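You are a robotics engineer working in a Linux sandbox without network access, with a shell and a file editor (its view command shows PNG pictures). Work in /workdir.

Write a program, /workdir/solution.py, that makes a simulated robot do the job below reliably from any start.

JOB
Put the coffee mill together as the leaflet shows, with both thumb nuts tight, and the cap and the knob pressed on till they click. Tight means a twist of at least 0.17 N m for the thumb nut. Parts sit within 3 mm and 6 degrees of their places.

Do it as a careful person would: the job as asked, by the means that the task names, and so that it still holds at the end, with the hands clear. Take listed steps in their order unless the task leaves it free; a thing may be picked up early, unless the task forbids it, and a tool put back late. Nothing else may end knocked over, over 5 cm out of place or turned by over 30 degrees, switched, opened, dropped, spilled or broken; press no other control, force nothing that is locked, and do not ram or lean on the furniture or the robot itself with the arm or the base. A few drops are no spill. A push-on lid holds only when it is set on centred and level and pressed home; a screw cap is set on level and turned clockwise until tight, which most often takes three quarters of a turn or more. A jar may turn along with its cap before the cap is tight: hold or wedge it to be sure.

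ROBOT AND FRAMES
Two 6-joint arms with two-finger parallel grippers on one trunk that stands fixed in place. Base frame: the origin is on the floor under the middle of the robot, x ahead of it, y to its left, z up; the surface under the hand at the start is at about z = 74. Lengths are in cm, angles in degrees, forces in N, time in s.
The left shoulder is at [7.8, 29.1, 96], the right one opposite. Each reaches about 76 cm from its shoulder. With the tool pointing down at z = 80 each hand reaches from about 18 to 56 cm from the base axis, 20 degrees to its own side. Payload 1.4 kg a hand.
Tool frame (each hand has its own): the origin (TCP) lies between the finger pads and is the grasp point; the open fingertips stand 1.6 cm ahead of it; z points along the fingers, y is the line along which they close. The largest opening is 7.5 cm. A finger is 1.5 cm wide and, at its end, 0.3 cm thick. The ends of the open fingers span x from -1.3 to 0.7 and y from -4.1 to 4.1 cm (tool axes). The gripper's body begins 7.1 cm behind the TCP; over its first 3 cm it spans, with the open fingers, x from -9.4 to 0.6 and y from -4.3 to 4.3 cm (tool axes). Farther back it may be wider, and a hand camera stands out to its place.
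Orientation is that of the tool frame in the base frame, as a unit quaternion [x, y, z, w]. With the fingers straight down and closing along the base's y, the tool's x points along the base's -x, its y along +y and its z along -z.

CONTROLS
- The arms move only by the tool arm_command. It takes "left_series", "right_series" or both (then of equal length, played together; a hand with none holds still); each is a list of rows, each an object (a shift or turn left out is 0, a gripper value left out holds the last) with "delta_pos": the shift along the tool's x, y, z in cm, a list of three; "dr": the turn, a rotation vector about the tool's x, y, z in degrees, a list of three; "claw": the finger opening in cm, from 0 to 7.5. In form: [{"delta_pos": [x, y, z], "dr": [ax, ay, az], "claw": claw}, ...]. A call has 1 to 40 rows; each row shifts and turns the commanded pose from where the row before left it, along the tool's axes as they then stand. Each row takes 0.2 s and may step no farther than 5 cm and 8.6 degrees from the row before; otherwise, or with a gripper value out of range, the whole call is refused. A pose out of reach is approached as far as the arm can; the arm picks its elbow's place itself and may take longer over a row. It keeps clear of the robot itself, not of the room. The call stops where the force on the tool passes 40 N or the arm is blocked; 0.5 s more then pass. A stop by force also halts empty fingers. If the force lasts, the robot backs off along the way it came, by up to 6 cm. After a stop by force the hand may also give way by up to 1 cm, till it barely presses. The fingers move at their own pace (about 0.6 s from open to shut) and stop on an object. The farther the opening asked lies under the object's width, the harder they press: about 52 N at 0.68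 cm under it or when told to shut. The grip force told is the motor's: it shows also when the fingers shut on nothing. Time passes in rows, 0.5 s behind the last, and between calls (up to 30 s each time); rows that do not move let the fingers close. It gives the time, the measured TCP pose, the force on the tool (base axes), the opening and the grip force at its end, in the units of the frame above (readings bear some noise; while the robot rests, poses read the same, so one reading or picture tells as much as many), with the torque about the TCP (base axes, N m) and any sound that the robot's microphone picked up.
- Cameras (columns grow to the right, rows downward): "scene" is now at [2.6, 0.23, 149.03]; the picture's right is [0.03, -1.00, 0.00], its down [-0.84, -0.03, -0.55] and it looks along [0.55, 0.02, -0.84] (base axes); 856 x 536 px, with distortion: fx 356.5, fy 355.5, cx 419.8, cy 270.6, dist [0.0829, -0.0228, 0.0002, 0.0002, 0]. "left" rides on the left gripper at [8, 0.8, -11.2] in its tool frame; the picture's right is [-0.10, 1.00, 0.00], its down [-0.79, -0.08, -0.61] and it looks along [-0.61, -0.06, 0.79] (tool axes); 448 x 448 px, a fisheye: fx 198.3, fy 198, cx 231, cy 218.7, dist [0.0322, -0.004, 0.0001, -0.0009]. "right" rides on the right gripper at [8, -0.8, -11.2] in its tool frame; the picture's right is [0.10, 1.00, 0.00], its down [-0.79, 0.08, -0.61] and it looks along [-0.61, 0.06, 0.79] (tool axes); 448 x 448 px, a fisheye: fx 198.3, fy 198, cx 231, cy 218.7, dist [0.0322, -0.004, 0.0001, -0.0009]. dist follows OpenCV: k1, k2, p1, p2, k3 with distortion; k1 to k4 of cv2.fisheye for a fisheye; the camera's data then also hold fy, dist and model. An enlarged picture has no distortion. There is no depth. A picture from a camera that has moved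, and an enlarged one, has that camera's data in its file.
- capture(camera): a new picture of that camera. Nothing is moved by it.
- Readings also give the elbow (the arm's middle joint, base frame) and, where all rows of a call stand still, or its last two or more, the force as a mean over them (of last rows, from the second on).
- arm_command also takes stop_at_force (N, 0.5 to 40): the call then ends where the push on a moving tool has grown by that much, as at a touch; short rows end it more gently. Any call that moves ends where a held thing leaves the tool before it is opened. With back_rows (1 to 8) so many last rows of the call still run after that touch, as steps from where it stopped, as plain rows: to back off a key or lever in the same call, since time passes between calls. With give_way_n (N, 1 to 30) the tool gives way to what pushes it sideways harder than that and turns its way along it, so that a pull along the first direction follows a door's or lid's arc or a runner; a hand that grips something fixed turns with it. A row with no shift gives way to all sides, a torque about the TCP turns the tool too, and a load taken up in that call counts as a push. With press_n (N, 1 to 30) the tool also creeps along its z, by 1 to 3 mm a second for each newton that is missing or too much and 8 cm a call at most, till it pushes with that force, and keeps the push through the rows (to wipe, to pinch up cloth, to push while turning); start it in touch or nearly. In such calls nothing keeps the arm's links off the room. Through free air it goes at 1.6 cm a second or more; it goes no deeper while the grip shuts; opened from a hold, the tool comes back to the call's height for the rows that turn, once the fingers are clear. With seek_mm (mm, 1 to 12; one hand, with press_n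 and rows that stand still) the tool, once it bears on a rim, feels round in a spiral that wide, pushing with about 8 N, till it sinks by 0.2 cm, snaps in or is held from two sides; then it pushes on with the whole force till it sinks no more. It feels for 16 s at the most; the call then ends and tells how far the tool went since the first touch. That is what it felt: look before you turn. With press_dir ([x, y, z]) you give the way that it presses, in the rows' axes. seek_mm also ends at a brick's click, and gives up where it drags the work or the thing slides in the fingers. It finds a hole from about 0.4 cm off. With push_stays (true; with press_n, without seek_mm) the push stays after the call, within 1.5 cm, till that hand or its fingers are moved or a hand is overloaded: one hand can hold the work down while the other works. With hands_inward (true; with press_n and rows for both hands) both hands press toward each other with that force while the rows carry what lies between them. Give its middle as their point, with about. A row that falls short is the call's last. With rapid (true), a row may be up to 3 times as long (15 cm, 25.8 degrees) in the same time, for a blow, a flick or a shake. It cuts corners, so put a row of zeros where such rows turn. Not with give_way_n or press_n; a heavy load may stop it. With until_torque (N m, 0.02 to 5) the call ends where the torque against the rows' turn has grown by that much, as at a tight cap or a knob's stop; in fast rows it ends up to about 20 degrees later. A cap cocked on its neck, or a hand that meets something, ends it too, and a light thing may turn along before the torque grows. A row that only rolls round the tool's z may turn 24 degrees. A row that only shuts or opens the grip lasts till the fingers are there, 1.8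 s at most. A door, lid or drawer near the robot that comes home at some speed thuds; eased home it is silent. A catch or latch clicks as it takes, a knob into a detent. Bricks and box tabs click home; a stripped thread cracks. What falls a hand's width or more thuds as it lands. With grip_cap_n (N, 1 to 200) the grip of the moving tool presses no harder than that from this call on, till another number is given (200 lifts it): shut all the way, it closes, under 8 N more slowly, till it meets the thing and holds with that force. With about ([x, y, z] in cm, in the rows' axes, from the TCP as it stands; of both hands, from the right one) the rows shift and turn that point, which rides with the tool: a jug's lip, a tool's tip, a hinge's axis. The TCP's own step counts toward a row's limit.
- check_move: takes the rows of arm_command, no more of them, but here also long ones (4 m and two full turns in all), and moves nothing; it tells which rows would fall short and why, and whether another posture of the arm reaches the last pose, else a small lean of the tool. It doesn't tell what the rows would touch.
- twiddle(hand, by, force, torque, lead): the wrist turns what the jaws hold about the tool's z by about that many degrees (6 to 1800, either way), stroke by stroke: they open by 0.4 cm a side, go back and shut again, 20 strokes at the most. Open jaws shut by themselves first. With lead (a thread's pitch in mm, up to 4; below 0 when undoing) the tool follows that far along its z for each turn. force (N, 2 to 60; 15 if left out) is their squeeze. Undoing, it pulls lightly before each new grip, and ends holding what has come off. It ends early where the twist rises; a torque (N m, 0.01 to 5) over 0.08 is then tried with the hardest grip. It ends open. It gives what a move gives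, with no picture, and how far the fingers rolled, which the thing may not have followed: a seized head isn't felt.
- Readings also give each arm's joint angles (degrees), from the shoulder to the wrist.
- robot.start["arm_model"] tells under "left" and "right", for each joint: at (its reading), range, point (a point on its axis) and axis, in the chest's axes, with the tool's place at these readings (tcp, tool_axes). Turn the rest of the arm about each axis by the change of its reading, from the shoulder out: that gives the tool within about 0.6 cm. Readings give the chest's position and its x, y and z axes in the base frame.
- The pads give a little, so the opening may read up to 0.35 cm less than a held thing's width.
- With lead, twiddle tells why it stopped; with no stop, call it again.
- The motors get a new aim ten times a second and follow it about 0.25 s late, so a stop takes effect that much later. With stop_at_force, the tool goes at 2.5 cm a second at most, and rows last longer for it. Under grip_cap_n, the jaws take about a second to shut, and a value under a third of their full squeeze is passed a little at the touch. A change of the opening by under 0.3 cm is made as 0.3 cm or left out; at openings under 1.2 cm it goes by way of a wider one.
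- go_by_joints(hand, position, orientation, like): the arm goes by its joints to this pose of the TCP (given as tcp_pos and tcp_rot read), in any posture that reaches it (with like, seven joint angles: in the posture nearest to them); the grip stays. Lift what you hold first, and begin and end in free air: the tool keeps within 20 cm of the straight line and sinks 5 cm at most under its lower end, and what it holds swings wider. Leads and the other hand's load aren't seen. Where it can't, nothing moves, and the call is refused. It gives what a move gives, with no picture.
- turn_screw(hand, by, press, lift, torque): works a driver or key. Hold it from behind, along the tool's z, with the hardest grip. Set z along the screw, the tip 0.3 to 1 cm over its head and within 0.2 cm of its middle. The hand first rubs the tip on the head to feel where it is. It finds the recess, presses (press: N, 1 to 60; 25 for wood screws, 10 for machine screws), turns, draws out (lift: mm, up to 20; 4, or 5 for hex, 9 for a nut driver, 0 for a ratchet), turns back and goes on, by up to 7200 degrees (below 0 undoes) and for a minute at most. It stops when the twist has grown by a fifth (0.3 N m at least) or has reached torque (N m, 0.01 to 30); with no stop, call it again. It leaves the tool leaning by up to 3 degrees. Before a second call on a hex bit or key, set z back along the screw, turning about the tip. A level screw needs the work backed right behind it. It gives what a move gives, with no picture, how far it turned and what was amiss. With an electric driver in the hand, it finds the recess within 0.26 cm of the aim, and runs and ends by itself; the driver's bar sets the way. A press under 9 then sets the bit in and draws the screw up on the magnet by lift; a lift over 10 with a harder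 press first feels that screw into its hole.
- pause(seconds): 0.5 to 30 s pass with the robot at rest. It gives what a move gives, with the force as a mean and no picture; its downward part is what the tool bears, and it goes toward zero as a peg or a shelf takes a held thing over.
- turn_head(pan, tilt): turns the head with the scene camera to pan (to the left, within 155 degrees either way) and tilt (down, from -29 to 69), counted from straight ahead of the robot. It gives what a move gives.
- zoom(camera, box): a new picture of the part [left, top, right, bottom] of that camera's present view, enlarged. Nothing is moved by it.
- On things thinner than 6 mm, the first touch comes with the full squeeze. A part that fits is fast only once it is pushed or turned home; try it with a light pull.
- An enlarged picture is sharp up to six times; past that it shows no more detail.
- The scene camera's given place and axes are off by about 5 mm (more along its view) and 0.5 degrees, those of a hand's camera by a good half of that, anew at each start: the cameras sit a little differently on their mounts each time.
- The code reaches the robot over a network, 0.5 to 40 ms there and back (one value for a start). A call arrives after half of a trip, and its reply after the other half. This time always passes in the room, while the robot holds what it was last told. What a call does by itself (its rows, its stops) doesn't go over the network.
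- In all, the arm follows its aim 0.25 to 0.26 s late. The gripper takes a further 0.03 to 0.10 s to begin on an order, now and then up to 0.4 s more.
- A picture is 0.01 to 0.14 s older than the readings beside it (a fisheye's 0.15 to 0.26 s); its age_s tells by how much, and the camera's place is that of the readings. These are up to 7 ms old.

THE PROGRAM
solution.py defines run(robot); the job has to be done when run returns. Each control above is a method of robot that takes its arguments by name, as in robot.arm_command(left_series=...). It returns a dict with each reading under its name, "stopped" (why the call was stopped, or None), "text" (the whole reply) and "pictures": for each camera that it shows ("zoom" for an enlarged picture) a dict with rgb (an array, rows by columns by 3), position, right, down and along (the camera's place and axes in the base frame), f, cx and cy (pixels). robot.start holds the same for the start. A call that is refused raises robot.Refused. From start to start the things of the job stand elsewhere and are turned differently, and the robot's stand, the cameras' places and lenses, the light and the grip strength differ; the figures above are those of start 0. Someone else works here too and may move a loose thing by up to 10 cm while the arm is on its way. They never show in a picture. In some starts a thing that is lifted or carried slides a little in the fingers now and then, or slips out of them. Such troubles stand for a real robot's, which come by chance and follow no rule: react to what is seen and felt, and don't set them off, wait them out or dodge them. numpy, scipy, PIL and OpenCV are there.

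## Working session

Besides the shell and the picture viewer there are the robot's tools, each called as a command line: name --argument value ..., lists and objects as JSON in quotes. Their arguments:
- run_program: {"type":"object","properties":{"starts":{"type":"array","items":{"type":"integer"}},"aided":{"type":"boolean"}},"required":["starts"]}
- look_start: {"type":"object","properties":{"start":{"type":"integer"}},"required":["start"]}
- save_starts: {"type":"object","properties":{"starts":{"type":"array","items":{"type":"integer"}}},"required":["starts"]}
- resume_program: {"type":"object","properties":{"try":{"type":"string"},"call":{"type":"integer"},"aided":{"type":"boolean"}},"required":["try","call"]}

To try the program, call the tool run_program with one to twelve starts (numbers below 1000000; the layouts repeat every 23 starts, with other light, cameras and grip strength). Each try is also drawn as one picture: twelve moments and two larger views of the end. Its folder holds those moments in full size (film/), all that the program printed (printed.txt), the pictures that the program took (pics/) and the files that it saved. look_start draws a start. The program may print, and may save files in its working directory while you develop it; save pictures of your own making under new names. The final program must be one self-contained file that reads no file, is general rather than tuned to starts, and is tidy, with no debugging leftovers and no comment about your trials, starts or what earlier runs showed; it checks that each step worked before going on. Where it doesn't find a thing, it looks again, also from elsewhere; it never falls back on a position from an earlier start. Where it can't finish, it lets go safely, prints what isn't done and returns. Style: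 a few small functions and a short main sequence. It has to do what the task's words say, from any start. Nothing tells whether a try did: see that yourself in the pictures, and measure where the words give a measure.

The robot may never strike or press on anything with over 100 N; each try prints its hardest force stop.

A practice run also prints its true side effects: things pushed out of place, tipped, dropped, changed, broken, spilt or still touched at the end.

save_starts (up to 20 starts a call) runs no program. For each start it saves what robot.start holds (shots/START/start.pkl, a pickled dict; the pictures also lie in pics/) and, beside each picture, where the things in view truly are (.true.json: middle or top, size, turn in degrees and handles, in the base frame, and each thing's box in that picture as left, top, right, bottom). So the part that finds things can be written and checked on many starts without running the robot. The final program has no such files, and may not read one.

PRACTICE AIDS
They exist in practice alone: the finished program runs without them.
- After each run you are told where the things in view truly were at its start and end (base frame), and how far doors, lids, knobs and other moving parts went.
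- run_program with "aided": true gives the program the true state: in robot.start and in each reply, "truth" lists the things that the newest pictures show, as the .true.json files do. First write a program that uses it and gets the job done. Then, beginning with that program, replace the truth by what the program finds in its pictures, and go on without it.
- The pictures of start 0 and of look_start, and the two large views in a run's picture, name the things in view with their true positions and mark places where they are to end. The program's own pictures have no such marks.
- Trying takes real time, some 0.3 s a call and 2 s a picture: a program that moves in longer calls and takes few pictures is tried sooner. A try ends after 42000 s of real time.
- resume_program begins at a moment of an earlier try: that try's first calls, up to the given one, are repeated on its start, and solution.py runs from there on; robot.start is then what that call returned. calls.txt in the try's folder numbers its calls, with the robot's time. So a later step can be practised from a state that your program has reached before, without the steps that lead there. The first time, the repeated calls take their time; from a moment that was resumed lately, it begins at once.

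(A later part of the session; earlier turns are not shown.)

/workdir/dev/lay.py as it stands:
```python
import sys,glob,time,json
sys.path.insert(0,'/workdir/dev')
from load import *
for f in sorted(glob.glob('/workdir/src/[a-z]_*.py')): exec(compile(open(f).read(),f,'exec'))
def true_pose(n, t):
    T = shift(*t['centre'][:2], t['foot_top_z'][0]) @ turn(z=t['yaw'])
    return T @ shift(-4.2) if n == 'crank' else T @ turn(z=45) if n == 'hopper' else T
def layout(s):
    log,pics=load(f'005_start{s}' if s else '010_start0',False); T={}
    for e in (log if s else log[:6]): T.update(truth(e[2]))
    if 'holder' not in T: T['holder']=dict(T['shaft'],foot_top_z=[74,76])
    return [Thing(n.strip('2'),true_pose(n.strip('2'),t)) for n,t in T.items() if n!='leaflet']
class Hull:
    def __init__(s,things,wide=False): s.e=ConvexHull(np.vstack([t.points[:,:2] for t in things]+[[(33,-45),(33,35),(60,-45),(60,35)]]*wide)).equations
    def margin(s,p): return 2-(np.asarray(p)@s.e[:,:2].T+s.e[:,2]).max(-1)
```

run_program --starts '[74,98,76,78,81,207,208,210,215]' --aided true

```text
start 74: the program ran to its end; ended at 1465 s after 604 calls; force stops 0; side effects: none; picture: runs/039_start74/film.png
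truly, at the start (base frame, cm): coffee mill case middle [42.5, -28.0, 79.7], turned -3.0 degrees; burr shaft middle [50.0, -43.8, 81.7], turned -72.0 degrees; ring burr middle [58.8, -55.0, 75.4], turned -96.0 degrees; bean hopper middle [51.7, -1.5, 76.3], turned -3.0 degrees; hopper lid middle [47.6, 11.6, 74.8], turned 109.0 degrees; steel spacer middle [31.7, -35.9, 74.5], turned -28.0 degrees; mill crank middle [55.5, -18.5, 75.0], turned -86.0 degrees; grounds drawer middle [26.4, -23.7, 76.2], turned -48.0 degrees; thumb nut middle [38.8, -14.0, 74.7], turned -111.0 degrees; thumb nut middle [32.3, 7.3, 74.7], turned 175.0 degrees; shaft cap middle [32.2, -69.0, 74.9], turned -146.0 degrees; crank knob middle [32.3, -62.0, 75.7], turned 76.0 degrees; shaft holder middle [50.0, -43.8, 75.0], turned -72.0 degrees
truly, at the end (base frame, cm): coffee mill case middle [35.9, -16.2, 79.7], turned -10.0 degrees; burr shaft middle [35.8, -16.2, 86.1], turned -9.0 degrees; ring burr middle [35.9, -16.2, 83.3], turned 16.0 degrees; bean hopper middle [35.8, -16.2, 86.0], turned -10.0 degrees; hopper lid middle [35.8, -16.2, 88.7], turned 159.0 degrees; steel spacer middle [35.8, -16.2, 90.1], turned -66.0 degrees; mill crank middle [40.0, -16.9, 91.4], turned -9.0 degrees; grounds drawer middle [35.4, -18.3, 77.4], turned -10.0 degrees; thumb nut middle [41.6, -12.1, 84.8], turned -171.0 degrees; thumb nut middle [30.1, -20.2, 84.8], turned 118.0 degrees; shaft cap middle [35.8, -16.2, 92.8], turned -63.0 degrees; crank knob middle [44.1, -17.5, 92.6], turned -158.0 degrees
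real 1883 cpu 203 MB 318 feels 1

start 98: the program ran to its end; ended at 1512 s after 626 calls; force stops 0; side effects: none; picture: runs/039_start98/film.png
truly, at the start (base frame, cm): coffee mill case middle [58.2, -2.3, 79.7], turned 17.0 degrees; burr shaft middle [51.0, -19.5, 81.7], turned -64.0 degrees; ring burr middle [42.3, -34.8, 75.4], turned 162.0 degrees; bean hopper middle [58.5, 19.5, 76.3], turned -135.0 degrees; hopper lid middle [40.3, 12.6, 74.8], turned -78.0 degrees; steel spacer middle [41.8, -21.0, 74.5], turned 144.0 degrees; mill crank middle [54.5, -42.9, 75.0], turned -110.0 degrees; grounds drawer middle [37.9, 29.0, 76.2], turned 124.0 degrees; thumb nut middle [46.5, -9.4, 74.7], turned -57.0 degrees; thumb nut middle [39.2, 5.5, 74.7], turned 166.0 degrees; shaft cap middle [48.5, -30.4, 74.9], turned 74.0 degrees; crank knob middle [69.5, -33.4, 75.7], turned -163.0 degrees; shaft holder middle [51.0, -19.5, 75.0], turned -64.0 degrees
truly, at the end (base frame, cm): coffee mill case middle [39.6, -8.5, 79.7], turned 10.0 degrees; burr shaft middle [39.6, -8.5, 86.1], turned -79.0 degrees; ring burr middle [39.6, -8.5, 83.3], turned -97.0 degrees; bean hopper middle [39.6, -8.6, 86.0], turned -169.0 degrees; hopper lid middle [39.6, -8.6, 88.7], turned -97.0 degrees; steel spacer middle [39.6, -8.6, 90.1], turned 170.0 degrees; mill crank middle [43.8, -7.8, 91.3], turned 11.0 degrees; grounds drawer middle [39.9, -10.7, 77.4], turned 10.0 degrees; thumb nut middle [43.7, -2.7, 84.8], turned 153.0 degrees; thumb nut middle [35.6, -14.3, 84.8], turned 165.0 degrees; shaft cap middle [39.7, -8.6, 92.8], turned 83.0 degrees; crank knob middle [47.9, -7.0, 92.5], turned -151.0 degrees
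real 1991 cpu 200 MB 305 feels 3

start 76: the program ran to its end; ended at 1412 s after 574 calls; force stops 0; side effects: none; picture: runs/039_start76/film.png
truly, at the start (base frame, cm): coffee mill case middle [50.8, 12.0, 79.7], turned 29.0 degrees; burr shaft middle [53.3, -15.1, 81.7], turned -102.0 degrees; ring burr middle [47.2, -6.5, 75.4], turned 55.0 degrees; bean hopper middle [47.3, 41.9, 76.3], turned 155.0 degrees; hopper lid middle [32.7, 35.4, 74.8], turned -105.0 degrees; steel spacer middle [39.1, -10.3, 74.5], turned 13.0 degrees; mill crank middle [53.4, -36.9, 75.0], turned -87.0 degrees; grounds drawer middle [33.3, 21.5, 76.2], turned -13.0 degrees; thumb nut middle [30.3, -4.1, 74.7], turned 134.0 degrees; thumb nut middle [32.7, 43.1, 74.7], turned -10.0 degrees; shaft cap middle [58.7, -22.0, 74.9], turned -116.0 degrees; crank knob middle [30.6, -22.5, 75.7], turned -11.0 degrees; shaft holder middle [53.3, -15.1, 75.0], turned -102.0 degrees
truly, at the end (base frame, cm): coffee mill case middle [35.3, 8.5, 79.7], turned 25.0 degrees; burr shaft middle [35.3, 8.5, 86.1], turned -66.0 degrees; ring burr middle [35.3, 8.5, 83.3], turned 125.0 degrees; bean hopper middle [35.2, 8.5, 86.0], turned 25.0 degrees; hopper lid middle [35.2, 8.5, 88.7], turned 122.0 degrees; steel spacer middle [35.3, 8.5, 90.1], turned 8.0 degrees; mill crank middle [39.1, 10.3, 91.4], turned 24.0 degrees; grounds drawer middle [36.1, 6.5, 77.4], turned 25.0 degrees; thumb nut middle [32.9, 1.9, 84.8], turned 154.0 degrees; thumb nut middle [37.7, 15.2, 84.8], turned 166.0 degrees; shaft cap middle [35.3, 8.5, 92.8], turned -74.0 degrees; crank knob middle [42.9, 12.0, 92.6], turned 60.0 degrees
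real 1817 cpu 186 MB 305 feels 2

start 78: the program ran to its end; ended at 401 s after 110 calls; force stops 0; side effects: none; picture: runs/039_start78/film.png
truly, at the start (base frame, cm): coffee mill case middle [52.3, -21.1, 79.7], turned -135.0 degrees; burr shaft middle [35.4, -16.3, 81.7], turned -134.0 degrees; ring burr middle [44.6, -7.6, 75.4], turned 99.0 degrees; bean hopper middle [65.7, -3.7, 76.3], turned -41.0 degrees; hopper lid middle [57.8, 7.0, 74.8], turned 71.0 degrees; steel spacer middle [25.8, -31.5, 74.5], turned -127.0 degrees; mill crank middle [33.0, -4.0, 75.0], turned 137.0 degrees; grounds drawer middle [41.4, 4.3, 76.2], turned 164.0 degrees; thumb nut middle [66.0, 15.4, 74.7], turned -41.0 degrees; thumb nut middle [51.1, 18.2, 74.7], turned -106.0 degrees; shaft cap middle [20.1, -30.6, 74.9], turned 79.0 degrees; crank knob middle [23.4, -16.9, 75.7], turned 95.0 degrees; shaft holder middle [35.4, -16.3, 75.0], turned -134.0 degrees; leaflet middle [65.6, -40.8, 87.3], turned -125.0 degrees
truly, at the end (base frame, cm): coffee mill case middle [52.3, -21.1, 79.7], turned -135.0 degrees; burr shaft middle [35.4, -16.3, 81.7], turned -134.0 degrees; ring burr middle [44.6, -7.6, 75.4], turned 99.0 degrees; bean hopper middle [65.7, -3.7, 76.3], turned -41.0 degrees; hopper lid middle [57.8, 7.0, 74.8], turned 71.0 degrees; steel spacer middle [25.8, -31.5, 74.5], turned -127.0 degrees; mill crank middle [33.0, -4.0, 75.0], turned 137.0 degrees; grounds drawer middle [41.4, 4.3, 76.2], turned 164.0 degrees; thumb nut middle [66.0, 15.4, 74.7], turned -41.0 degrees; thumb nut middle [51.1, 18.2, 74.7], turned -106.0 degrees; shaft cap middle [20.1, -30.6, 74.9], turned 79.0 degrees; crank knob middle [23.4, -16.9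, 75.7], turned 95.0 degrees
[37 step 1] Trouble: the left arm met something on its way
[49 step 1] Trouble: the left arm met something on its way
[61 step 1] Trouble: the left arm met something on its way
[73 step 1] Trouble: the left arm met something on its way
[85 step 1] Trouble: the left arm met something on its way
[97 step 1] Trouble: the left arm met something on its way
[109 step 1] Trouble: the left arm met something on its way
[109 step 1] Not done: setting the case within reach, the shaft, the ring burr, the hopper, the first nut, tightening it, the second nut, tightening it, the lid, the spacer, the crank, the cap, pressing it on, the knob, pressing it on, the drawer, shutting it
real 869 cpu 279 MB 335 feels 0

start 81: the program ran to its end; ended at 1837 s after 726 calls; force stops 0; side effects: none; picture: runs/039_start81/film.png
truly, at the start (base frame, cm): coffee mill case middle [56.5, 16.3, 79.7], turned 5.0 degrees; burr shaft middle [49.4, -0.3, 81.7], turned -118.0 degrees; ring burr middle [55.5, -9.9, 75.4], turned 52.0 degrees; bean hopper middle [58.9, 36.0, 76.3], turned -73.0 degrees; hopper lid middle [38.2, 36.8, 74.8], turned 173.0 degrees; steel spacer middle [31.4, -0.9, 74.5], turned 24.0 degrees; mill crank middle [42.0, -16.1, 75.0], turned 144.0 degrees; grounds drawer middle [40.0, 21.4, 76.2], turned -92.0 degrees; thumb nut middle [47.1, 35.6, 74.7], turned -132.0 degrees; thumb nut middle [30.2, 19.8, 74.7], turned -84.0 degrees; shaft cap middle [28.8, 7.7, 74.9], turned -48.0 degrees; crank knob middle [38.0, -30.3, 75.7], turned 63.0 degrees; shaft holder middle [49.4, -0.3, 75.0], turned -118.0 degrees
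truly, at the end (base frame, cm): coffee mill case middle [39.4, 14.4, 79.7], turned 1.0 degrees; burr shaft middle [39.4, 14.4, 86.1], turned -91.0 degrees; ring burr middle [39.4, 14.4, 83.3], turned 97.0 degrees; bean hopper middle [39.3, 14.4, 86.0], turned 1.0 degrees; hopper lid middle [39.3, 14.4, 88.7], turned -156.0 degrees; steel spacer middle [39.3, 14.3, 90.1], turned 70.0 degrees; mill crank middle [43.6, 14.3, 91.4], turned -1.0 degrees; grounds drawer middle [39.5, 12.2, 77.4], turned 1.0 degrees; thumb nut middle [34.4, 9.4, 84.8], turned 118.0 degrees; thumb nut middle [44.3, 19.5, 84.8], turned 138.0 degrees; shaft cap middle [39.4, 14.3, 92.8], turned -97.0 degrees; crank knob middle [47.7, 14.2, 92.6], turned -177.0 degrees
[60 step 1] Trouble: the nut slipped out of the fingers
[73 step 1] Trouble: the nut is not where it should be
[159 step 4] Trouble: the hopper slipped out of the fingers
real 2503 cpu 345 MB 355 feels 0

start 207: the program ran to its end; ended at 694 s after 209 calls; force stops 0; side effects: none; picture: runs/039_start207/film.png
truly, at the start (base frame, cm): coffee mill case middle [55.6, 2.8, 79.7], turned -83.0 degrees; burr shaft middle [58.6, -10.3, 81.7], turned -109.0 degrees; ring burr middle [43.5, -20.0, 75.4], turned -13.0 degrees; bean hopper middle [51.5, 20.0, 76.3], turned 2.0 degrees; hopper lid middle [42.6, 33.9, 74.8], turned -73.0 degrees; steel spacer middle [38.2, -31.6, 74.5], turned -56.0 degrees; mill crank middle [47.5, -32.6, 75.0], turned -61.0 degrees; grounds drawer middle [37.8, 13.1, 76.2], turned 178.0 degrees; thumb nut middle [62.9, 32.6, 74.7], turned 46.0 degrees; thumb nut middle [38.9, 24.4, 74.7], turned -173.0 degrees; shaft cap middle [51.3, -23.8, 74.9], turned -151.0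 degrees; crank knob middle [50.6, -17.6, 75.7], turned -29.0 degrees; shaft holder middle [58.6, -10.3, 75.0], turned -109.0 degrees
truly, at the end (base frame, cm): coffee mill case middle [49.0, 2.5, 79.7], turned -130.0 degrees; burr shaft middle [65.4, 2.9, 74.9], turned 72.0 degrees; ring burr middle [43.5, -20.0, 75.4], turned -13.0 degrees; bean hopper middle [51.5, 20.0, 76.3], turned 2.0 degrees; hopper lid middle [42.6, 33.9, 74.8], turned -73.0 degrees; steel spacer middle [38.2, -31.6, 74.5], turned -56.0 degrees; mill crank middle [47.5, -32.6, 75.0], turned -61.0 degrees; grounds drawer middle [53.2, 42.0, 76.2], turned -150.0 degrees; thumb nut middle [62.9, 32.6, 74.7], turned 46.0 degrees; thumb nut middle [38.9, 24.4, 74.7], turned -173.0 degrees; shaft cap middle [51.3, -23.8, 74.9], turned -151.0 degrees; crank knob middle [50.6, -17.6, 75.7], turned -29.0 degrees
[76 step 2] Trouble: TEST DROP shaft z8 [([65, 3, 75], 95)]
[98 step 2] Trouble: the left arm met something on its way
[120 step 2] Trouble: the left arm met something on its way
[142 step 2] Trouble: the left arm met something on its way
[164 step 2] Trouble: the left arm met something on its way
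[186 step 2] Trouble: the left arm met something on its way
[208 step 2] Trouble: the left arm met something on its way
[208 step 2] STEP FAILED
[208 step 2] Not done: the shaft, the ring burr, the hopper, the first nut, tightening it, the second nut, tightening it, the lid, the spacer, the crank, the cap, pressing it on, the knob, pressing it on, the drawer, shutting it
real 1118 cpu 343 MB 355 feels 0

start 208: the program ran to its end; ended at 1829 s after 652 calls; force stops 0; side effects: mill cap on the floor; picture: runs/039_start208/film.png
truly, at the start (base frame, cm): coffee mill case middle [62.2, 0.0, 79.7], turned -180.0 degrees; burr shaft middle [47.1, -14.2, 81.7], turned -56.0 degrees; ring burr middle [48.6, -4.1, 75.4], turned -94.0 degrees; bean hopper middle [51.9, 23.3, 76.3], turned 87.0 degrees; hopper lid middle [51.2, 47.9, 74.8], turned -26.0 degrees; steel spacer middle [45.4, 8.3, 74.5], turned -171.0 degrees; mill crank middle [51.4, -28.3, 75.0], turned 103.0 degrees; grounds drawer middle [37.8, 18.6, 76.2], turned -158.0 degrees; thumb nut middle [64.5, 14.1, 74.7], turned 90.0 degrees; thumb nut middle [41.0, 0.3, 74.7], turned 132.0 degrees; shaft cap middle [36.1, -14.8, 74.9], turned 149.0 degrees; crank knob middle [40.4, -38.2, 75.7], turned -86.0 degrees; shaft holder middle [47.1, -14.2, 75.0], turned -56.0 degrees
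truly, at the end (base frame, cm): coffee mill case middle [49.7, 1.4, 79.7], turned -140.0 degrees; burr shaft middle [49.7, 1.4, 86.1], turned -51.0 degrees; ring burr middle [49.7, 1.3, 83.3], turned 48.0 degrees; bean hopper middle [49.7, 1.4, 86.0], turned 39.0 degrees; hopper lid middle [49.7, 1.4, 88.7], turned -104.0 degrees; steel spacer middle [49.7, 1.4, 90.1], turned -16.0 degrees; mill crank middle [46.4, -1.3, 91.3], turned -141.0 degrees; grounds drawer middle [48.4, 3.1, 77.4], turned -140.0 degrees; thumb nut middle [50.4, 8.4, 85.4], turned 80.0 degrees; thumb nut middle [49.1, -5.7, 85.4], turned -178.0 degrees; shaft cap middle [79.4, -26.3, 0.8], turned 33.0 degrees; crank knob middle [43.2, -4.0, 92.5], turned -91.0 degrees
[127 step 3] Trouble: TEST DROP ring z18 [([35, -15, 75], 180)]
[175 step 4] Trouble: TEST DROP hopper z19 [([69, 11, 76], 0)]
[224 step 5] Trouble: TEST DROP nut z12 [([63, 14, 75], 0), ([42, -9, 75], 0)]
[296 step 9] Trouble: TEST DROP lid z7 [([55, 18, 75], 0)]
[339 step 10] Trouble: TEST DROP spacer z19 [([47, 11, 74], 0)]
[397 step 11] Trouble: TEST DROP crank z6 [([51, -23, 75], 0)]
[440 step 12] Trouble: the left arm finds no free way
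[458 step 12] Trouble: the left arm finds no free way
[476 step 12] Trouble: the left arm finds no free way
[494 step 12] Trouble: the left arm finds no free way
[512 step 12] Trouble: the left arm finds no free way
[530 step 12] Trouble: the left arm finds no free way
[548 step 12] Trouble: the left arm finds no free way
[548 step 12] STEP FAILED
[559 step 14] Trouble: TEST DROP knob z4 [([40, -38, 76], 0)]
[602 step 16] Trouble: TEST DROP drawer z4 [([42, 20, 76], 0)]
real 2212 cpu 615 MB 368 feels 3

start 210: the program ran to its end; ended at 3061 s after 1003 calls; force stops 0; side effects: none; picture: runs/039_start210/film.png
truly, at the start (base frame, cm): coffee mill case middle [42.3, 4.9, 79.7], turned 115.0 degrees; burr shaft middle [45.6, -12.8, 81.7], turned -108.0 degrees; ring burr middle [53.6, 17.9, 75.4], turned 12.0 degrees; bean hopper middle [72.7, 7.8, 76.3], turned 53.0 degrees; hopper lid middle [77.1, 35.6, 74.8], turned 168.0 degrees; steel spacer middle [37.1, -18.0, 74.5], turned -26.0 degrees; mill crank middle [27.9, -13.9, 75.0], turned 8.0 degrees; grounds drawer middle [62.0, 24.3, 76.2], turned -136.0 degrees; thumb nut middle [59.3, 5.3, 74.7], turned 105.0 degrees; thumb nut middle [46.3, 20.8, 74.7], turned 25.0 degrees; shaft cap middle [52.1, 25.6, 74.9], turned 26.0 degrees; crank knob middle [29.5, -1.9, 75.7], turned -161.0 degrees; shaft holder middle [45.6, -12.8, 75.0], turned -108.0 degrees
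truly, at the end (base frame, cm): coffee mill case middle [35.5, 0.8, 79.7], turned -7.0 degrees; burr shaft middle [35.5, 0.9, 86.1], turned -93.0 degrees; ring burr middle [35.5, 0.8, 83.3], turned 0.0 degrees; bean hopper middle [35.4, 0.8, 86.0], turned -7.0 degrees; hopper lid middle [35.4, 0.8, 88.7], turned 110.0 degrees; steel spacer middle [35.2, -18.1, 74.8], turned 157.0 degrees; mill crank middle [30.1, -6.3, 75.0], turned -9.0 degrees; grounds drawer middle [43.4, -22.1, 76.2], turned -96.0 degrees; thumb nut middle [29.9, -3.5, 85.4], turned -14.0 degrees; thumb nut middle [41.1, 5.2, 85.4], turned -26.0 degrees; crank knob middle [29.2, -23.8, 75.7], turned 169.0 degrees
[102 step 3] Trouble: TEST DROP ring z7 [([50, 15, 75], 0)]
[152 step 4] Trouble: the hand did not get to its place
[204 step 4] Trouble: TEST DROP hopper z15 [([46, -5, 76], 0)]
[251 step 5] Trouble: TEST DROP nut z11 [([50, 4, 75], 0), ([46, 21, 75], 0)]
[337 step 9] Trouble: TEST DROP lid z7 [([60, 10, 75], 0)]
[379 step 10] Trouble: TEST DROP spacer z13 [([36, -18, 75], 90)]
[391 step 10] Trouble: the spacer is not where it should be
[403 step 10] Trouble: the spacer is not where it should be
[415 step 10] Trouble: the spacer is not where it should be
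[427 step 10] Trouble: the spacer is not where it should be
[440 step 10] Trouble: the spacer is not where it should be
[453 step 10] Trouble: the spacer is not where it should be
[453 step 10] STEP FAILED
[464 step 11] Trouble: TEST DROP crank z10 [([30, -9, 75], 90)]
[479 step 11] Trouble: the crank is not where it should be
[491 step 11] Trouble: the crank is not where it should be
[512 step 11] Trouble: the left arm met something on its way
[524 step 11] Trouble: the crank is not where it should be
[545 step 11] Trouble: the left arm met something on its way
[566 step 11] Trouble: the left arm met something on its way
[566 step 11] STEP FAILED
[577 step 12] Trouble: TEST DROP cap z15 [([46, 5, 75], 0)]
[598 step 12] Trouble: the left arm met something on its way
[619 step 12] Trouble: the left arm met something on its way
[643 step 12] Trouble: the left arm met something on its way
[664 step 12] Trouble: the left arm met something on its way
[688 step 12] Trouble: the left arm met something on its way
[709 step 12] Trouble: the left arm met something on its way
[709 step 12] STEP FAILED
[742 step 16] Trouble: TEST DROP drawer z6 [([41, -23, 76], 0)]
[767 step 16] Trouble: the hand did not get to its place
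[858 step 16] Trouble: the drawer does not go on
[894 step 16] Trouble: the hand did not get to its place
[927 step 16] Trouble: the hand did not get to its place
[960 step 16] Trouble: the hand did not get to its place
[994 step 16] Trouble: the hand did not get to its place
[994 step 16] STEP FAILED
real 3663 cpu 1097 MB 357 feels 13

start 215: the program ran to its end; ended at 633 s after 191 calls; force stops 0; side effects: none; picture: runs/039_start215/film.png
truly, at the start (base frame, cm): coffee mill case middle [54.9, -3.6, 79.7], turned -110.0 degrees; burr shaft middle [63.8, -19.1, 81.7], turned -102.0 degrees; ring burr middle [36.4, 5.2, 75.4], turned -82.0 degrees; bean hopper middle [54.0, 17.6, 76.3], turned 134.0 degrees; hopper lid middle [54.1, 42.9, 74.8], turned 122.0 degrees; steel spacer middle [37.6, -2.1, 74.5], turned 161.0 degrees; mill crank middle [48.0, -17.4, 75.0], turned -169.0 degrees; grounds drawer middle [38.9, 41.6, 76.2], turned -11.0 degrees; thumb nut middle [37.2, 14.4, 74.7], turned 33.0 degrees; thumb nut middle [35.8, 22.3, 74.7], turned 159.0 degrees; shaft cap middle [36.1, -27.2, 74.9], turned -101.0 degrees; crank knob middle [49.8, -34.9, 75.7], turned 116.0 degrees
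truly, at the end (base frame, cm): coffee mill case middle [51.2, -1.0, 79.7], turned -131.0 degrees; burr shaft middle [63.1, 0.4, 74.9], turned -30.0 degrees; ring burr middle [36.4, 5.2, 75.4], turned -82.0 degrees; bean hopper middle [54.0, 17.6, 76.3], turned 134.0 degrees; hopper lid middle [54.1, 42.9, 74.8], turned 122.0 degrees; steel spacer middle [37.6, -2.1, 74.5], turned 161.0 degrees; mill crank middle [48.0, -17.4, 75.0], turned -169.0 degrees; grounds drawer middle [38.9, 41.6, 76.2], turned -11.0 degrees; thumb nut middle [37.2, 14.4, 74.7], turned 33.0 degrees; thumb nut middle [35.8, 22.3, 74.7], turned 159.0 degrees; shaft cap middle [36.1, -27.2, 74.9], turned -101.0 degrees; crank knob middle [49.8, -34.9, 75.7], turned 116.0 degrees
[58 step 2] Trouble: TEST DROP shaft z13 [([63, 0, 75], 96)]
[80 step 2] Trouble: the left arm met something on its way
[102 step 2] Trouble: the left arm met something on its way
[124 step 2] Trouble: the left arm met something on its way
[146 step 2] Trouble: the left arm met something on its way
[168 step 2] Trouble: the left arm met something on its way
[190 step 2] Trouble: the left arm met something on its way
[190 step 2] STEP FAILED
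[190 step 2] Not done: the shaft, the ring burr, the hopper, the first nut, tightening it, the second nut, tightening it, the lid, the spacer, the crank, the cap, pressing it on, the knob, pressing it on, the drawer, shutting it
real 1073 cpu 322 MB 335 feels 0
```

```bash
cd /workdir; cat src/e_arm.py src/h_bench.py; cat dev/calls.py
```

```text
# ---------------------------------------------------------------- cameras and arms

STIFFNESS = np.array([60, 68, 70, 14, 5, 3.5])  # of each joint, N m a radian
SHAKE = np.array([0.4, 1, -1.2, 0.6, 0.6, 0.7])  # degrees that free each joint from its friction
DRIFT = np.diag([0.05] * 6 + [0.02] * 6 + [0.08, 0.08, 0.05, 0.05, 0.05, 0.2])**2  # of the errors and a thing between looks
LEAST_SHARE = 0.45


def zoom(robot, camera, pose, points):
    """An enlarged picture that takes in the points, from a camera that is at the pose."""
    lens, local = robot.start["pictures"][camera], carry(inv(pose), points)
    size, flat = np.array(lens["rgb"].shape[1::-1]), (local[:, :2] / local[:, 2:].clip(1)).clip(-1.2, 1.2)
    height = size[1] * max((np.ptp(flat, axis=0) / size).max(), 1 / (6 * lens["f"]))
    ends = (flat.min(0) + flat.max(0)) / 2 + [[0, -height / 2], [0, height / 2]]
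    aside = norm(ends, axis=1)[:, None]
    out = np.arctan(aside) if lens.get("model") == "fisheye" else aside
    pixels = [lens["cx"], lens["cy"]] + lens["f"] * ends * (out + lens["dist"][0] * out**3) / aside
    part = np.r_[(pixels.min(0) - [8, 0]).clip(0, size - 16), (pixels.max(0) + [8, 0]).clip(16, size)]
    return robot.zoom(camera=camera, box=part.tolist())["pictures"]["zoom"]


def around(points, margin):
    return (np.reshape(points, (-1, 1, 3)) + margin * np.r_[np.eye(3), -np.eye(3)]).reshape(-1, 3)


def line(start, end, step):
    """Poses from after the start to the end, at most a step (cm) or twice as many degrees apart."""
    change = gap(start, end)
    count = int(max(norm(change[:3]), norm(change[3:]) / 2) / step) + 1
    return [nudged(start, change * (k + 1) / count) for k in range(count)]


def shaken(postures, first, last):
    """The postures with a shake that goes from one strength to another."""
    return [q + SHAKE * (-1)**k * size for k, (q, size) in enumerate(zip(postures, np.linspace(first, last, len(postures))))]


class Arm:
    """An arm that learns from its camera how far its readings are off."""

    def __init__(self, robot, side, heard):
        self.robot, self.side, self.heard = robot, side, heard
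        self.hold(None)
        self.read(robot.start)
        self.aim = tool_pose(side, self.angles, as_told=True)
        self.mount = inv(self.aim) @ camera_pose(robot.start["pictures"][side])
        ERRORS[side], ties = np.zeros(12), np.eye(12)
        ties[6:9, :6] = -jacobian(side, joints(side, hand_pose(SHOULDER[side] + [40, 0, -12], 0, 0)))[:3]
        self.doubt = ties @ np.diag([1, 0.6, 0.7, 3.5, 2.5, 2, 0.4, 0.4, 0.4, 0.2, 0.8, 0.1])**2 @ ties.T

    def hold(self, load, origin=None, errand=None):
        """Notes the part in the fingers, where it stood, and its home on the mill. Only an empty hand's sag is known."""
        self.load, self.origin, self.errand = load, origin, errand
        self.sag, self.samples = np.zeros(6), 0 if load else 3

    def read(self, reply):
        pose = shift(*reply[self.side + "_tcp_pos"])
        pose[:3, :3] = Rotation.from_quat(reply[self.side + "_tcp_rot"]).as_matrix()
        self.angles, self.width = joints(self.side, pose, as_told=True), reply[self.side + "_grip_width"]

    @property
    def pose(self):
        return tool_pose(self.side, self.angles)

    def play(self, postures, claw=None, **options):
        """Sets the fingers, then aims the joints at one posture a row. Gives the robot's reply."""
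        rows = [] if claw is None else [{"claw": float(np.clip(claw, 0, 7.5))}]
        for angles in postures:
            for pose in line(self.aim, tool_pose(self.side, angles, as_told=True), 4.25):
                step = inv(self.aim) @ pose  # the robot takes it to two decimals
                rows.append({"delta_pos": place(step).round(2).tolist(), "dr": rotvec(step).round(2).tolist()})
                self.aim = self.aim @ shift(*rows[-1]["delta_pos"]) @ turn(*rows[-1]["dr"])
        for first in range(0, len(rows), 40):
            reply = self.robot.arm_command(**{self.side + "_series": rows[first:first + 40]}, **options)
            self.read(reply)
            self.heard.update(re.findall(r"\w+", reply["text"].partition("heard:")[2].partition("\n")[0]))
            if reply["stopped"] or "out of reach" in reply["text"]:
                self.relax()
                break
        if self.load and ("left the tool" in reply["text"] or self.width < 0.03):
            kind = self.load.kind
            self.hold(None)
            raise Trouble(f"the {kind} slipped out of the fingers")
        return reply

    def relax(self):
        """Aims the arm at where it is."""
        self.aim, self.sag = tool_pose(self.side, self.angles, as_told=True), np.zeros(6)
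        with contextlib.suppress(self.robot.Refused):
            self.read(self.robot.go_by_joints(hand=self.side, position=place(self.aim).tolist(),
                                              orientation=Rotation.from_matrix(self.aim[:3, :3]).as_quat().tolist()))

    def posture(self, pose, force=(0, 0, 0), at=(0, 0, 0)):
        """What to aim the joints at, to be at a pose and push with a force (N) at a point in the tool's frame."""
        angles = joints(self.side, pose)
        torques = np.degrees((lever(pose[:3, :3] @ at) @ jacobian(self.side, angles))[:3].T @ force) / 100
        return angles + self.sag + np.degrees(torques / STIFFNESS)

    def follow(self, poses, force=(0, 0, 0), at=(0, 0, 0), **options):
        return self.play([self.posture(pose, force, at) for pose in [*poses, poses[-1]]], **options)

    def move(self, goal, step=1.0, **options):
        return self.follow(line(self.pose, goal, step), **options)

    def ease(self, goal):
        """Goes to a pose close by, with a dying shake that keeps the joints from sticking short of it."""
        *way, last = (self.posture(pose) for pose in line(self.pose, goal, 0.4))
        self.play(shaken(way[::-1], -0.6, -0.6)[::-1] + shaken([last] * 7, 0.9, 0.2) + [last] * 2)

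    def settle(self, goal, within=0.08):
        """Goes exactly to a pose in free air, and learns on the way how the arm sags."""
        before, self.samples = self.sag, min(self.samples, 3)
        for _ in range(4):
            self.ease(goal)
            miss, self.samples = norm(gap(self.pose, goal)[:3] * [1, 1, 0.7]), self.samples + 1
            self.sag = (self.sag + (joints(self.side, goal) - self.angles) * max(1 / self.samples, miss / (miss + 0.4))).clip(-4, 4)
            if miss < within:
                return
        if miss > 0.45:
            self.sag = before
            raise Trouble("the hand did not get to its place")

    def grip(self, width, force=200):
        self.play([joints(self.side, self.aim, as_told=True)], claw=width, grip_cap_n=force)

    def let_go(self):
        self.hold(None)
        self.follow([self.pose], claw=self.width + 1)

    @contextlib.contextmanager
    def leaving(self, way):
        """Whatever happens at the work, the hand then goes off straight, by this way from where it began."""
        start, width = self.pose, None if self.load else self.width
        try:
            yield
        finally:
            along = way / norm(way)
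            self.move(shift(*along * (along @ (place(start) + way - place(self.pose)))) @ self.pose, 0.8,
                      claw=None if self.load else width)

    def hand(self):
        return posed(fingers(self.width) + PALM + (self.load.shapes if self.load else []), self.pose)

    def picture(self, points):
        return Picture(zoom(self.robot, self.side, self.pose @ self.mount, points), self.pose @ self.mount)

    def find_fingers(self):
        """Learns where the camera sits on the hand."""
        picture = self.picture(around(carry(self.pose, [[0, -4, 0], [0, 4, 0]]), 1.2))
        fit = locate(fingers(self.width), self.pose, picture, [0.35, 0.35, 0.35, 0.25, 0.25, 0.25])
        self.mount = inv(fit.pose) @ picture.pose

    def see(self, thing, spread, others, focus):
        """Where a thing, expected within a spread of its pose, shows in a picture of the focus or else in a wider one."""
        fits = []
        for spread, margin in (np.asarray(spread), 0.4), (2.5 * np.asarray(spread) + [0.2, 0.2, 0.1, 0, 0, 1], 2.2):
            picture = self.picture(around(focus, margin + 2 * spread[:2].max()))
            fit = locate(thing.model, thing.pose, picture, spread, others)
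            if spread[:3].max() > 0.9:
                fit = locate(thing.model, fit.pose, picture, spread / 2, others)
            fit = refine(thing.model, fit.pose, [picture], spread + [1, 1, 1, 3, 3, 3], others, reach=3)
            if fit.count > 0.5 * len(picture.trace(thing.model, thing.pose, others, 4)[0]):
                fits.append(fit)
                if fit.share > LEAST_SHARE + 0.15:
                    break
        best = max(fits, key=lambda fit: fit.share, default=None)
        if not best or best.share < LEAST_SHARE:
            raise Trouble(f"the {thing.kind} is not where it should be")
        return fits[0] if norm(gap(fits[0].pose, best.pose) * [1, 1, 1, 0.03, 0.03, 0]) < 0.25 else best

    def see_load(self, others):
        """Learns how the load lies in the fingers."""
        load = Thing(self.load.kind, self.pose @ self.load.pose)
        others = others + posed(fingers(self.width), self.pose)
        self.load.pose = inv(self.pose) @ self.see(load, [0.15, 0.15, 0.15, 2, 2, 2], others, corners(load.shapes)).pose

    def expect(self, spread):
        """Begins to watch a new thing, whose pose is known within a spread."""
        self.doubt = block_diag(self.doubt[:12, :12], np.diag(spread)**2)

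    def watch(self, thing, others, focus):
        """Looks at a thing, and corrects its pose and the arm's errors together (a Kalman filter)."""
        middle, size = (focus.min(0) + focus.max(0)) / 2, np.ptp(focus, axis=0)
        own = lever(middle - place(thing.pose))
        slopes = np.c_[lever(middle - place(self.pose)) @ jacobian(self.side, self.angles),
                       lever(middle - SHOULDER[self.side]), -own]
        self.doubt = self.doubt + DRIFT
        expected = slopes @ self.doubt @ slopes.T
        seen = self.see(thing, np.sqrt(np.diag(expected)) + [0.05, 0.05, 0.05, 0.1, 0.1, 0.3], others + self.hand(), focus)
        depth = (middle - place(self.pose @ self.mount)) * (0.002 + 0.015 / size.max())
        noise = block_diag((0.02 + 0.003 * norm(middle - place(self.pose)))**2 * np.eye(3) + np.outer(depth, depth),
                           np.diag(0.1 + 20 / np.array([size.max(), size.max(), size[:2].max()])**2)**2)
        noise, surprise = noise + own @ seen.doubt @ own.T, own @ gap(seen.pose, thing.pose)
        if surprise @ inv(expected + noise) @ surprise > 50:  # the thing has been moved
            self.doubt[12:, 12:] += np.diag(gap(seen.pose, thing.pose) * [3, 3, 0, 0, 0, 3])**2
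        gain = self.doubt @ slopes.T @ inv(slopes @ self.doubt @ slopes.T + noise)
        change = gain @ surprise
        self.doubt = self.doubt - gain @ slopes @ self.doubt
        ERRORS[self.side], thing.pose = ERRORS[self.side] + change[:12], nudged(thing.pose, change[12:])


# ---------------------------------------------------------------- getting about, picking up and putting down

PARKED = {side: tool_pose(side, [swing, -35, 125, 55, 0, 0]) for side, swing in (("left", 80), ("right", -80))}
ON_TABLE = np.array([0.6, 0.6, 0.03, 0.1, 0.1, 4])


class Bench:
    """The two arms, and what is known of the mill, the loose parts and the things that are to stay."""

    def __init__(self, robot):
        self.robot, self.heard = robot, set()
        self.arms = {side: Arm(robot, side, self.heard) for side in SHOULDER}
        self.mill, self.loose, self.fixed, self.table = None, [], [], None
        self.doubted = []  # things that a hand did not find where the head saw them
        self.tried = []  # the last grip, and those like it
        self.skew = np.eye(4)  # takes what the head sees to where the arms find it

    @property
    def things(self):
        return [self.mill, *self.loose, *self.fixed] if self.mill else []

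    def points(self, *left_out):
        return points_of(self.things, *left_out)

    def missing(self, kinds):
        known = [*self.things, *self.mill.parts, *(arm.load for arm in self.arms.values() if arm.load)]
        return list((Counter(kinds) - Counter(thing.kind for thing in known)).elements())

    def near(self, arm, thing=None):
        """The shapes that may hide a thing from an arm's camera."""
        return [shape for other in self.things if other is not thing and norm(gap(other.pose, arm.pose)[:2]) < 22
                for shape in other.shapes]

    def travel(self, arm, goal, claw=None, above=TABLE):
        hand = fingers(arm.width if claw is None else claw)
        if arm.load:
            own = corners(arm.load.model)
            hand += posed(box(*zip(own.min(0), own.max(0))), arm.load.pose)
        goal = raised(arm.side, joints(arm.side, goal), hand, above)
        path = route(arm.side, arm.angles, goal, hand, self.points(), bool(arm.load))
        stopped = arm.play(path + arm.sag, claw=claw)["stopped"]
        if stopped or norm(gap(arm.pose, tool_pose(arm.side, goal))[:3]) > 3.5:
            if berth(arm.side, arm.pose) < 3:
                arm.follow([shift(3, 0, 2) @ arm.pose])
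            raise Trouble(f"the {arm.side} arm met something on its way")

    def park(self, but=None):
        for arm in self.arms.values():
            if arm.side != but and norm(gap(arm.pose, PARKED[arm.side])[:3]) > 4:
                self.travel(arm, PARKED[arm.side])

    def use(self, side):
        """One arm, with the other one out of its way."""
        self.park(but=side)
        return self.arms[side]

    def watch_mill(self, arm):
        focus = corners(self.mill.shapes)
        if arm.pose[2, 3] < TABLE + DECK:
            focus = focus[focus[:, 2] < TABLE + DECK]
        elif self.mill.parts:
            focus = focus[focus[:, 2] > TABLE + DECK - 2]
        arm.watch(self.mill, self.near(arm, self.mill), focus)

    def view_mill(self, arm, aside=0, lean=20, reach=50):
        self.travel(arm, viewpoint(arm.side, top_of(self.mill), aside, lean, reach), claw=7.5)
        self.watch_mill(arm)

    def approach(self, arm, pose, claw=None):
        """Brings the tool to a pose in the mill's frame, and looks at the mill from above it first."""
        arm.expect(ON_TABLE * [0.5, 0.5, 1, 1, 1, 0.3])
        for level in min(top_of(self.mill)[2] + 1.5, TABLE + pose[2, 3] + 4), TABLE:
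            if norm(gap(arm.pose, self.mill.pose @ pose)[:3]) > 2:
                self.travel(arm, self.mill.pose @ pose, claw, level)
                self.watch_mill(arm)
                claw = None
        if claw is not None:
            arm.grip(claw)


def top_of(thing):
    return np.r_[place(thing.pose)[:2], thing.points[:, 2].max()]


def reach_for(bench, arm, thing, grip, claw, height):
    """Brings the hand to a height over its grip on a thing that stands on the table, by two looks at the thing."""
    planned = thing.pose
    bench.travel(arm, shift(z=height + 3) @ planned @ grip.pose, claw)
    arm.expect(ON_TABLE + ([0, 0, 0, 0, 0, 8] if lying(thing) else [0, 0, 0, 1, 1, 0] if thing.kind == "shaft" else 0))
    arm.watch(thing, bench.near(arm, thing), corners(thing.shapes))
    if norm(gap(planned, thing.pose)[:2]) > 2.5:
        raise Trouble(f"the {thing.kind} has been moved")
    arm.settle(shift(z=height) @ thing.pose @ grip.pose, 0.2)
    arm.watch(thing, bench.near(arm, thing), corners(thing.shapes))
    if norm(gap(arm.pose, thing.pose @ grip.pose)[:2]) > 0.25:
        arm.ease(shift(z=height) @ thing.pose @ grip.pose)


def reach_down(arm, thing, grip):
    arm.ease(thing.pose @ grip.pose)
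    miss = norm(gap(arm.pose, thing.pose @ grip.pose)[:3])
    if miss > 0.55:
        raise Trouble(f"the fingers did not get down to the {thing.kind}")
    if miss > 0.18:
        arm.settle(thing.pose @ grip.pose, 0.15)


def pick_up(bench, arm, thing, grip, errand=None):
    bench.doubted.append(Thing(thing.kind, thing.pose))
    bench.tried = [other for other in GRIPS[thing.kind] if norm(gap(other.pose, grip.pose)[3:]) < 40]
    reach_for(bench, arm, thing, grip, opening(grip), hover(thing, grip))
    with arm.leaving(np.array([0, 0, 2.5])):
        reach_down(arm, thing, grip)
        held = inv(arm.pose) @ thing.pose
        arm.grip(0)
        if arm.width < 0.03 or abs(arm.width + 0.15 - grip.width) > 0.4:
            raise Trouble(f"the fingers did not close on the {thing.kind}")
        bench.loose.remove(thing)
        bench.doubted.clear()
        arm.hold(Thing(thing.kind, held), thing.pose, errand)
    arm.see_load(bench.near(arm))


def put_down(bench, arm, spot):
    def tool(height):
        return shift(z=height) @ spot @ inv(arm.load.pose)

    bench.travel(arm, tool(3.5))
    with contextlib.suppress(Trouble):
        arm.see_load(bench.near(arm))
    arm.settle(tool(1.3), 0.15)
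    with arm.leaving(np.array([0, 0, 4])):
        arm.ease(tool(-0.2))
        bench.loose.append(Thing(arm.load.kind, spot))
        arm.let_go()


def put_back(bench):
    for arm in bench.arms.values():
        if arm.load:
            put_down(bench, arm, arm.origin)


def draw_closer(bench, thing):
    """Draws a part that is too far for a grip over the table, with the shut fingers pressed on its top."""
    heading, own = outward(nearer(place(thing.pose)), place(thing.pose)), SURFACE[thing.kind]
    way = standing(*place(thing.pose)[:2], heading) @ shift(1.9 if thing.kind == "ring" else 0.6)
    height = own[norm(own[:, :2], axis=1) < 2, 2].max() + 0.3
    ways = np.array([[way @ hand_pose((-back, 0, height), 0, lean) @ turn(z=roll) for back in range(9)]
                     for lean in (50, 55, 60, 65) for roll in (90, -90)])
    choice = best_way(ways, 0.3, bench.points(thing), 1)
    if not choice or lying(thing):
        raise Trouble(f"no arm can pick up the {thing.kind}")
    arm, poses = bench.use(choice[0]), inv(thing.pose) @ ways[choice[1]]
    reach_for(bench, arm, thing, Grip(poses[0], 0, 0), 0.3, 1.5)
    with arm.leaving(np.array([0, 0, 2])):
        arm.ease(thing.pose @ poses[0])
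        arm.follow(thing.pose @ poses[[0, 0, 0, *range(9)]], force=(0, 0, -4))
        arm.follow([shift(z=1) @ arm.pose])
    bench.doubted.append(thing)
    survey(bench)


def stop_over(bench, thing, site, barred=()):
    """Moves a part to a spot from which it can go onto a mill at the site; first, if need be, a part in its way."""
    others, seat = [other for other in bench.things if other is not thing], SEATS[thing.kind]
    if not pickable(thing, others):
        for other in bench.loose:
            if pickable(other, bench.things) and pickable(thing, [rest for rest in others if rest is not other]):
                return stop_over(bench, other, site, barred)
        return draw_closer(bench, thing)
    ways = ways_in(thing.kind, site @ seated(seat.base).pose, open_places(bench.mill, thing.kind))
    spot, (side, grip, _) = plan_stopover(thing, ways, others, mill_before(thing.kind, site), barred, bench.table)
    pick_up(bench, bench.use(side), thing, grip)
    put_down(bench, bench.arms[side], spot)


"""calls.py run a b [names]: readings by call from log.pkl"""
import sys; sys.path.insert(0,'/workdir/dev')
from lay import *
run,a,b=sys.argv[1],int(sys.argv[2]),int(sys.argv[3]); names=sys.argv[4:]
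n=0
for name,kw,r in pickle.load(open(f'/workdir/runs/{run}/log.pkl','rb')):
    if name not in('note','start'): n+=1
    if name=='zoom': last=truth(r)
    if not a<=n<=b: continue
    if name=='arm_command':
        s='left' if 'left_series' in kw else 'right'
        extra=[l[:110] for l in r['text'].split('\n') if any(k in l for k in('heard','left the tool','out of reach'))]
        print(n,s[0],len(kw[s+'_series']),np.round(r[s+'_tcp_pos'],1).tolist(),np.round(r[s+'_contact_force']).astype(int).tolist(),r[s+'_grip_width'],r['stopped'] or '',*extra)
    if name=='note' and kw['what']=='see':
        print(n,kw['who'],kw['thing'][0],round(kw['share'],2),place(kw['fit']).round(1).tolist(),round(yaw(kw['fit'])),gap(kw['thing'][1],kw['fit']).round(1).tolist(),*[(k,last[k]['centre'],last[k]['yaw'],last[k]['tilt']) for k in names if k in last])
    if name=='note' and kw['what']=='overview': print(n,'SURVEY',*[(t[0],place(t[1]).round(1).tolist(),round(yaw(t[1]) if tilt(t[1])<45 else bearing(t[1][:,2])),round(tilt(t[1]))) for t in kw['things'] if t[0] in names])
```

```bash
cd /workdir && python dev/calls.py 039_start78 22 40 2>&1 | cut -c1-260
```

```text
23 l 35 [9.9, 50.7, 101.5] [0, 0, 0] 7.5 
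24 r 21 [35.1, -24.4, 96.2] [0, -1, 0] 7.5 
26 r 7 [35.1, -24.4, 96.2] [0, 0, -1] 7.5 
27 watch case 0.77 [52.0, -21.2, 73.4] -135 [-0.1, -0.1, -0.7, -0.1, 1.2, 0.1]
29 r 12 [45.2, -19.2, 95.7] [-2, -1, 0] 7.5 
30 watch case 0.9 [52.3, -21.1, 74.1] -135 [0.0, -0.0, 0.0, -0.2, -0.4, -0.1]
32 r 17 [46.2, -25.9, 95.2] [1, 1, -1] 7.5 
33 watch case 0.81 [52.3, -21.0, 74.1] -135 [0.1, 0.1, 0.1, 0.3, 0.0, -0.1]
35 r 23 [10.2, -50.8, 101.0] [0, 0, 1] 7.5 
36 l 33 [39.9, 2.8, 92.2] [-7, 7, -2] 7.5  left hand out of reach, approached as far as the arm can: row 28 (row 28: joint 4 at its end (1 is at the shou
38 l 31 [9.9, 50.8, 101.5] [1, 0, 0] 7.5 
```

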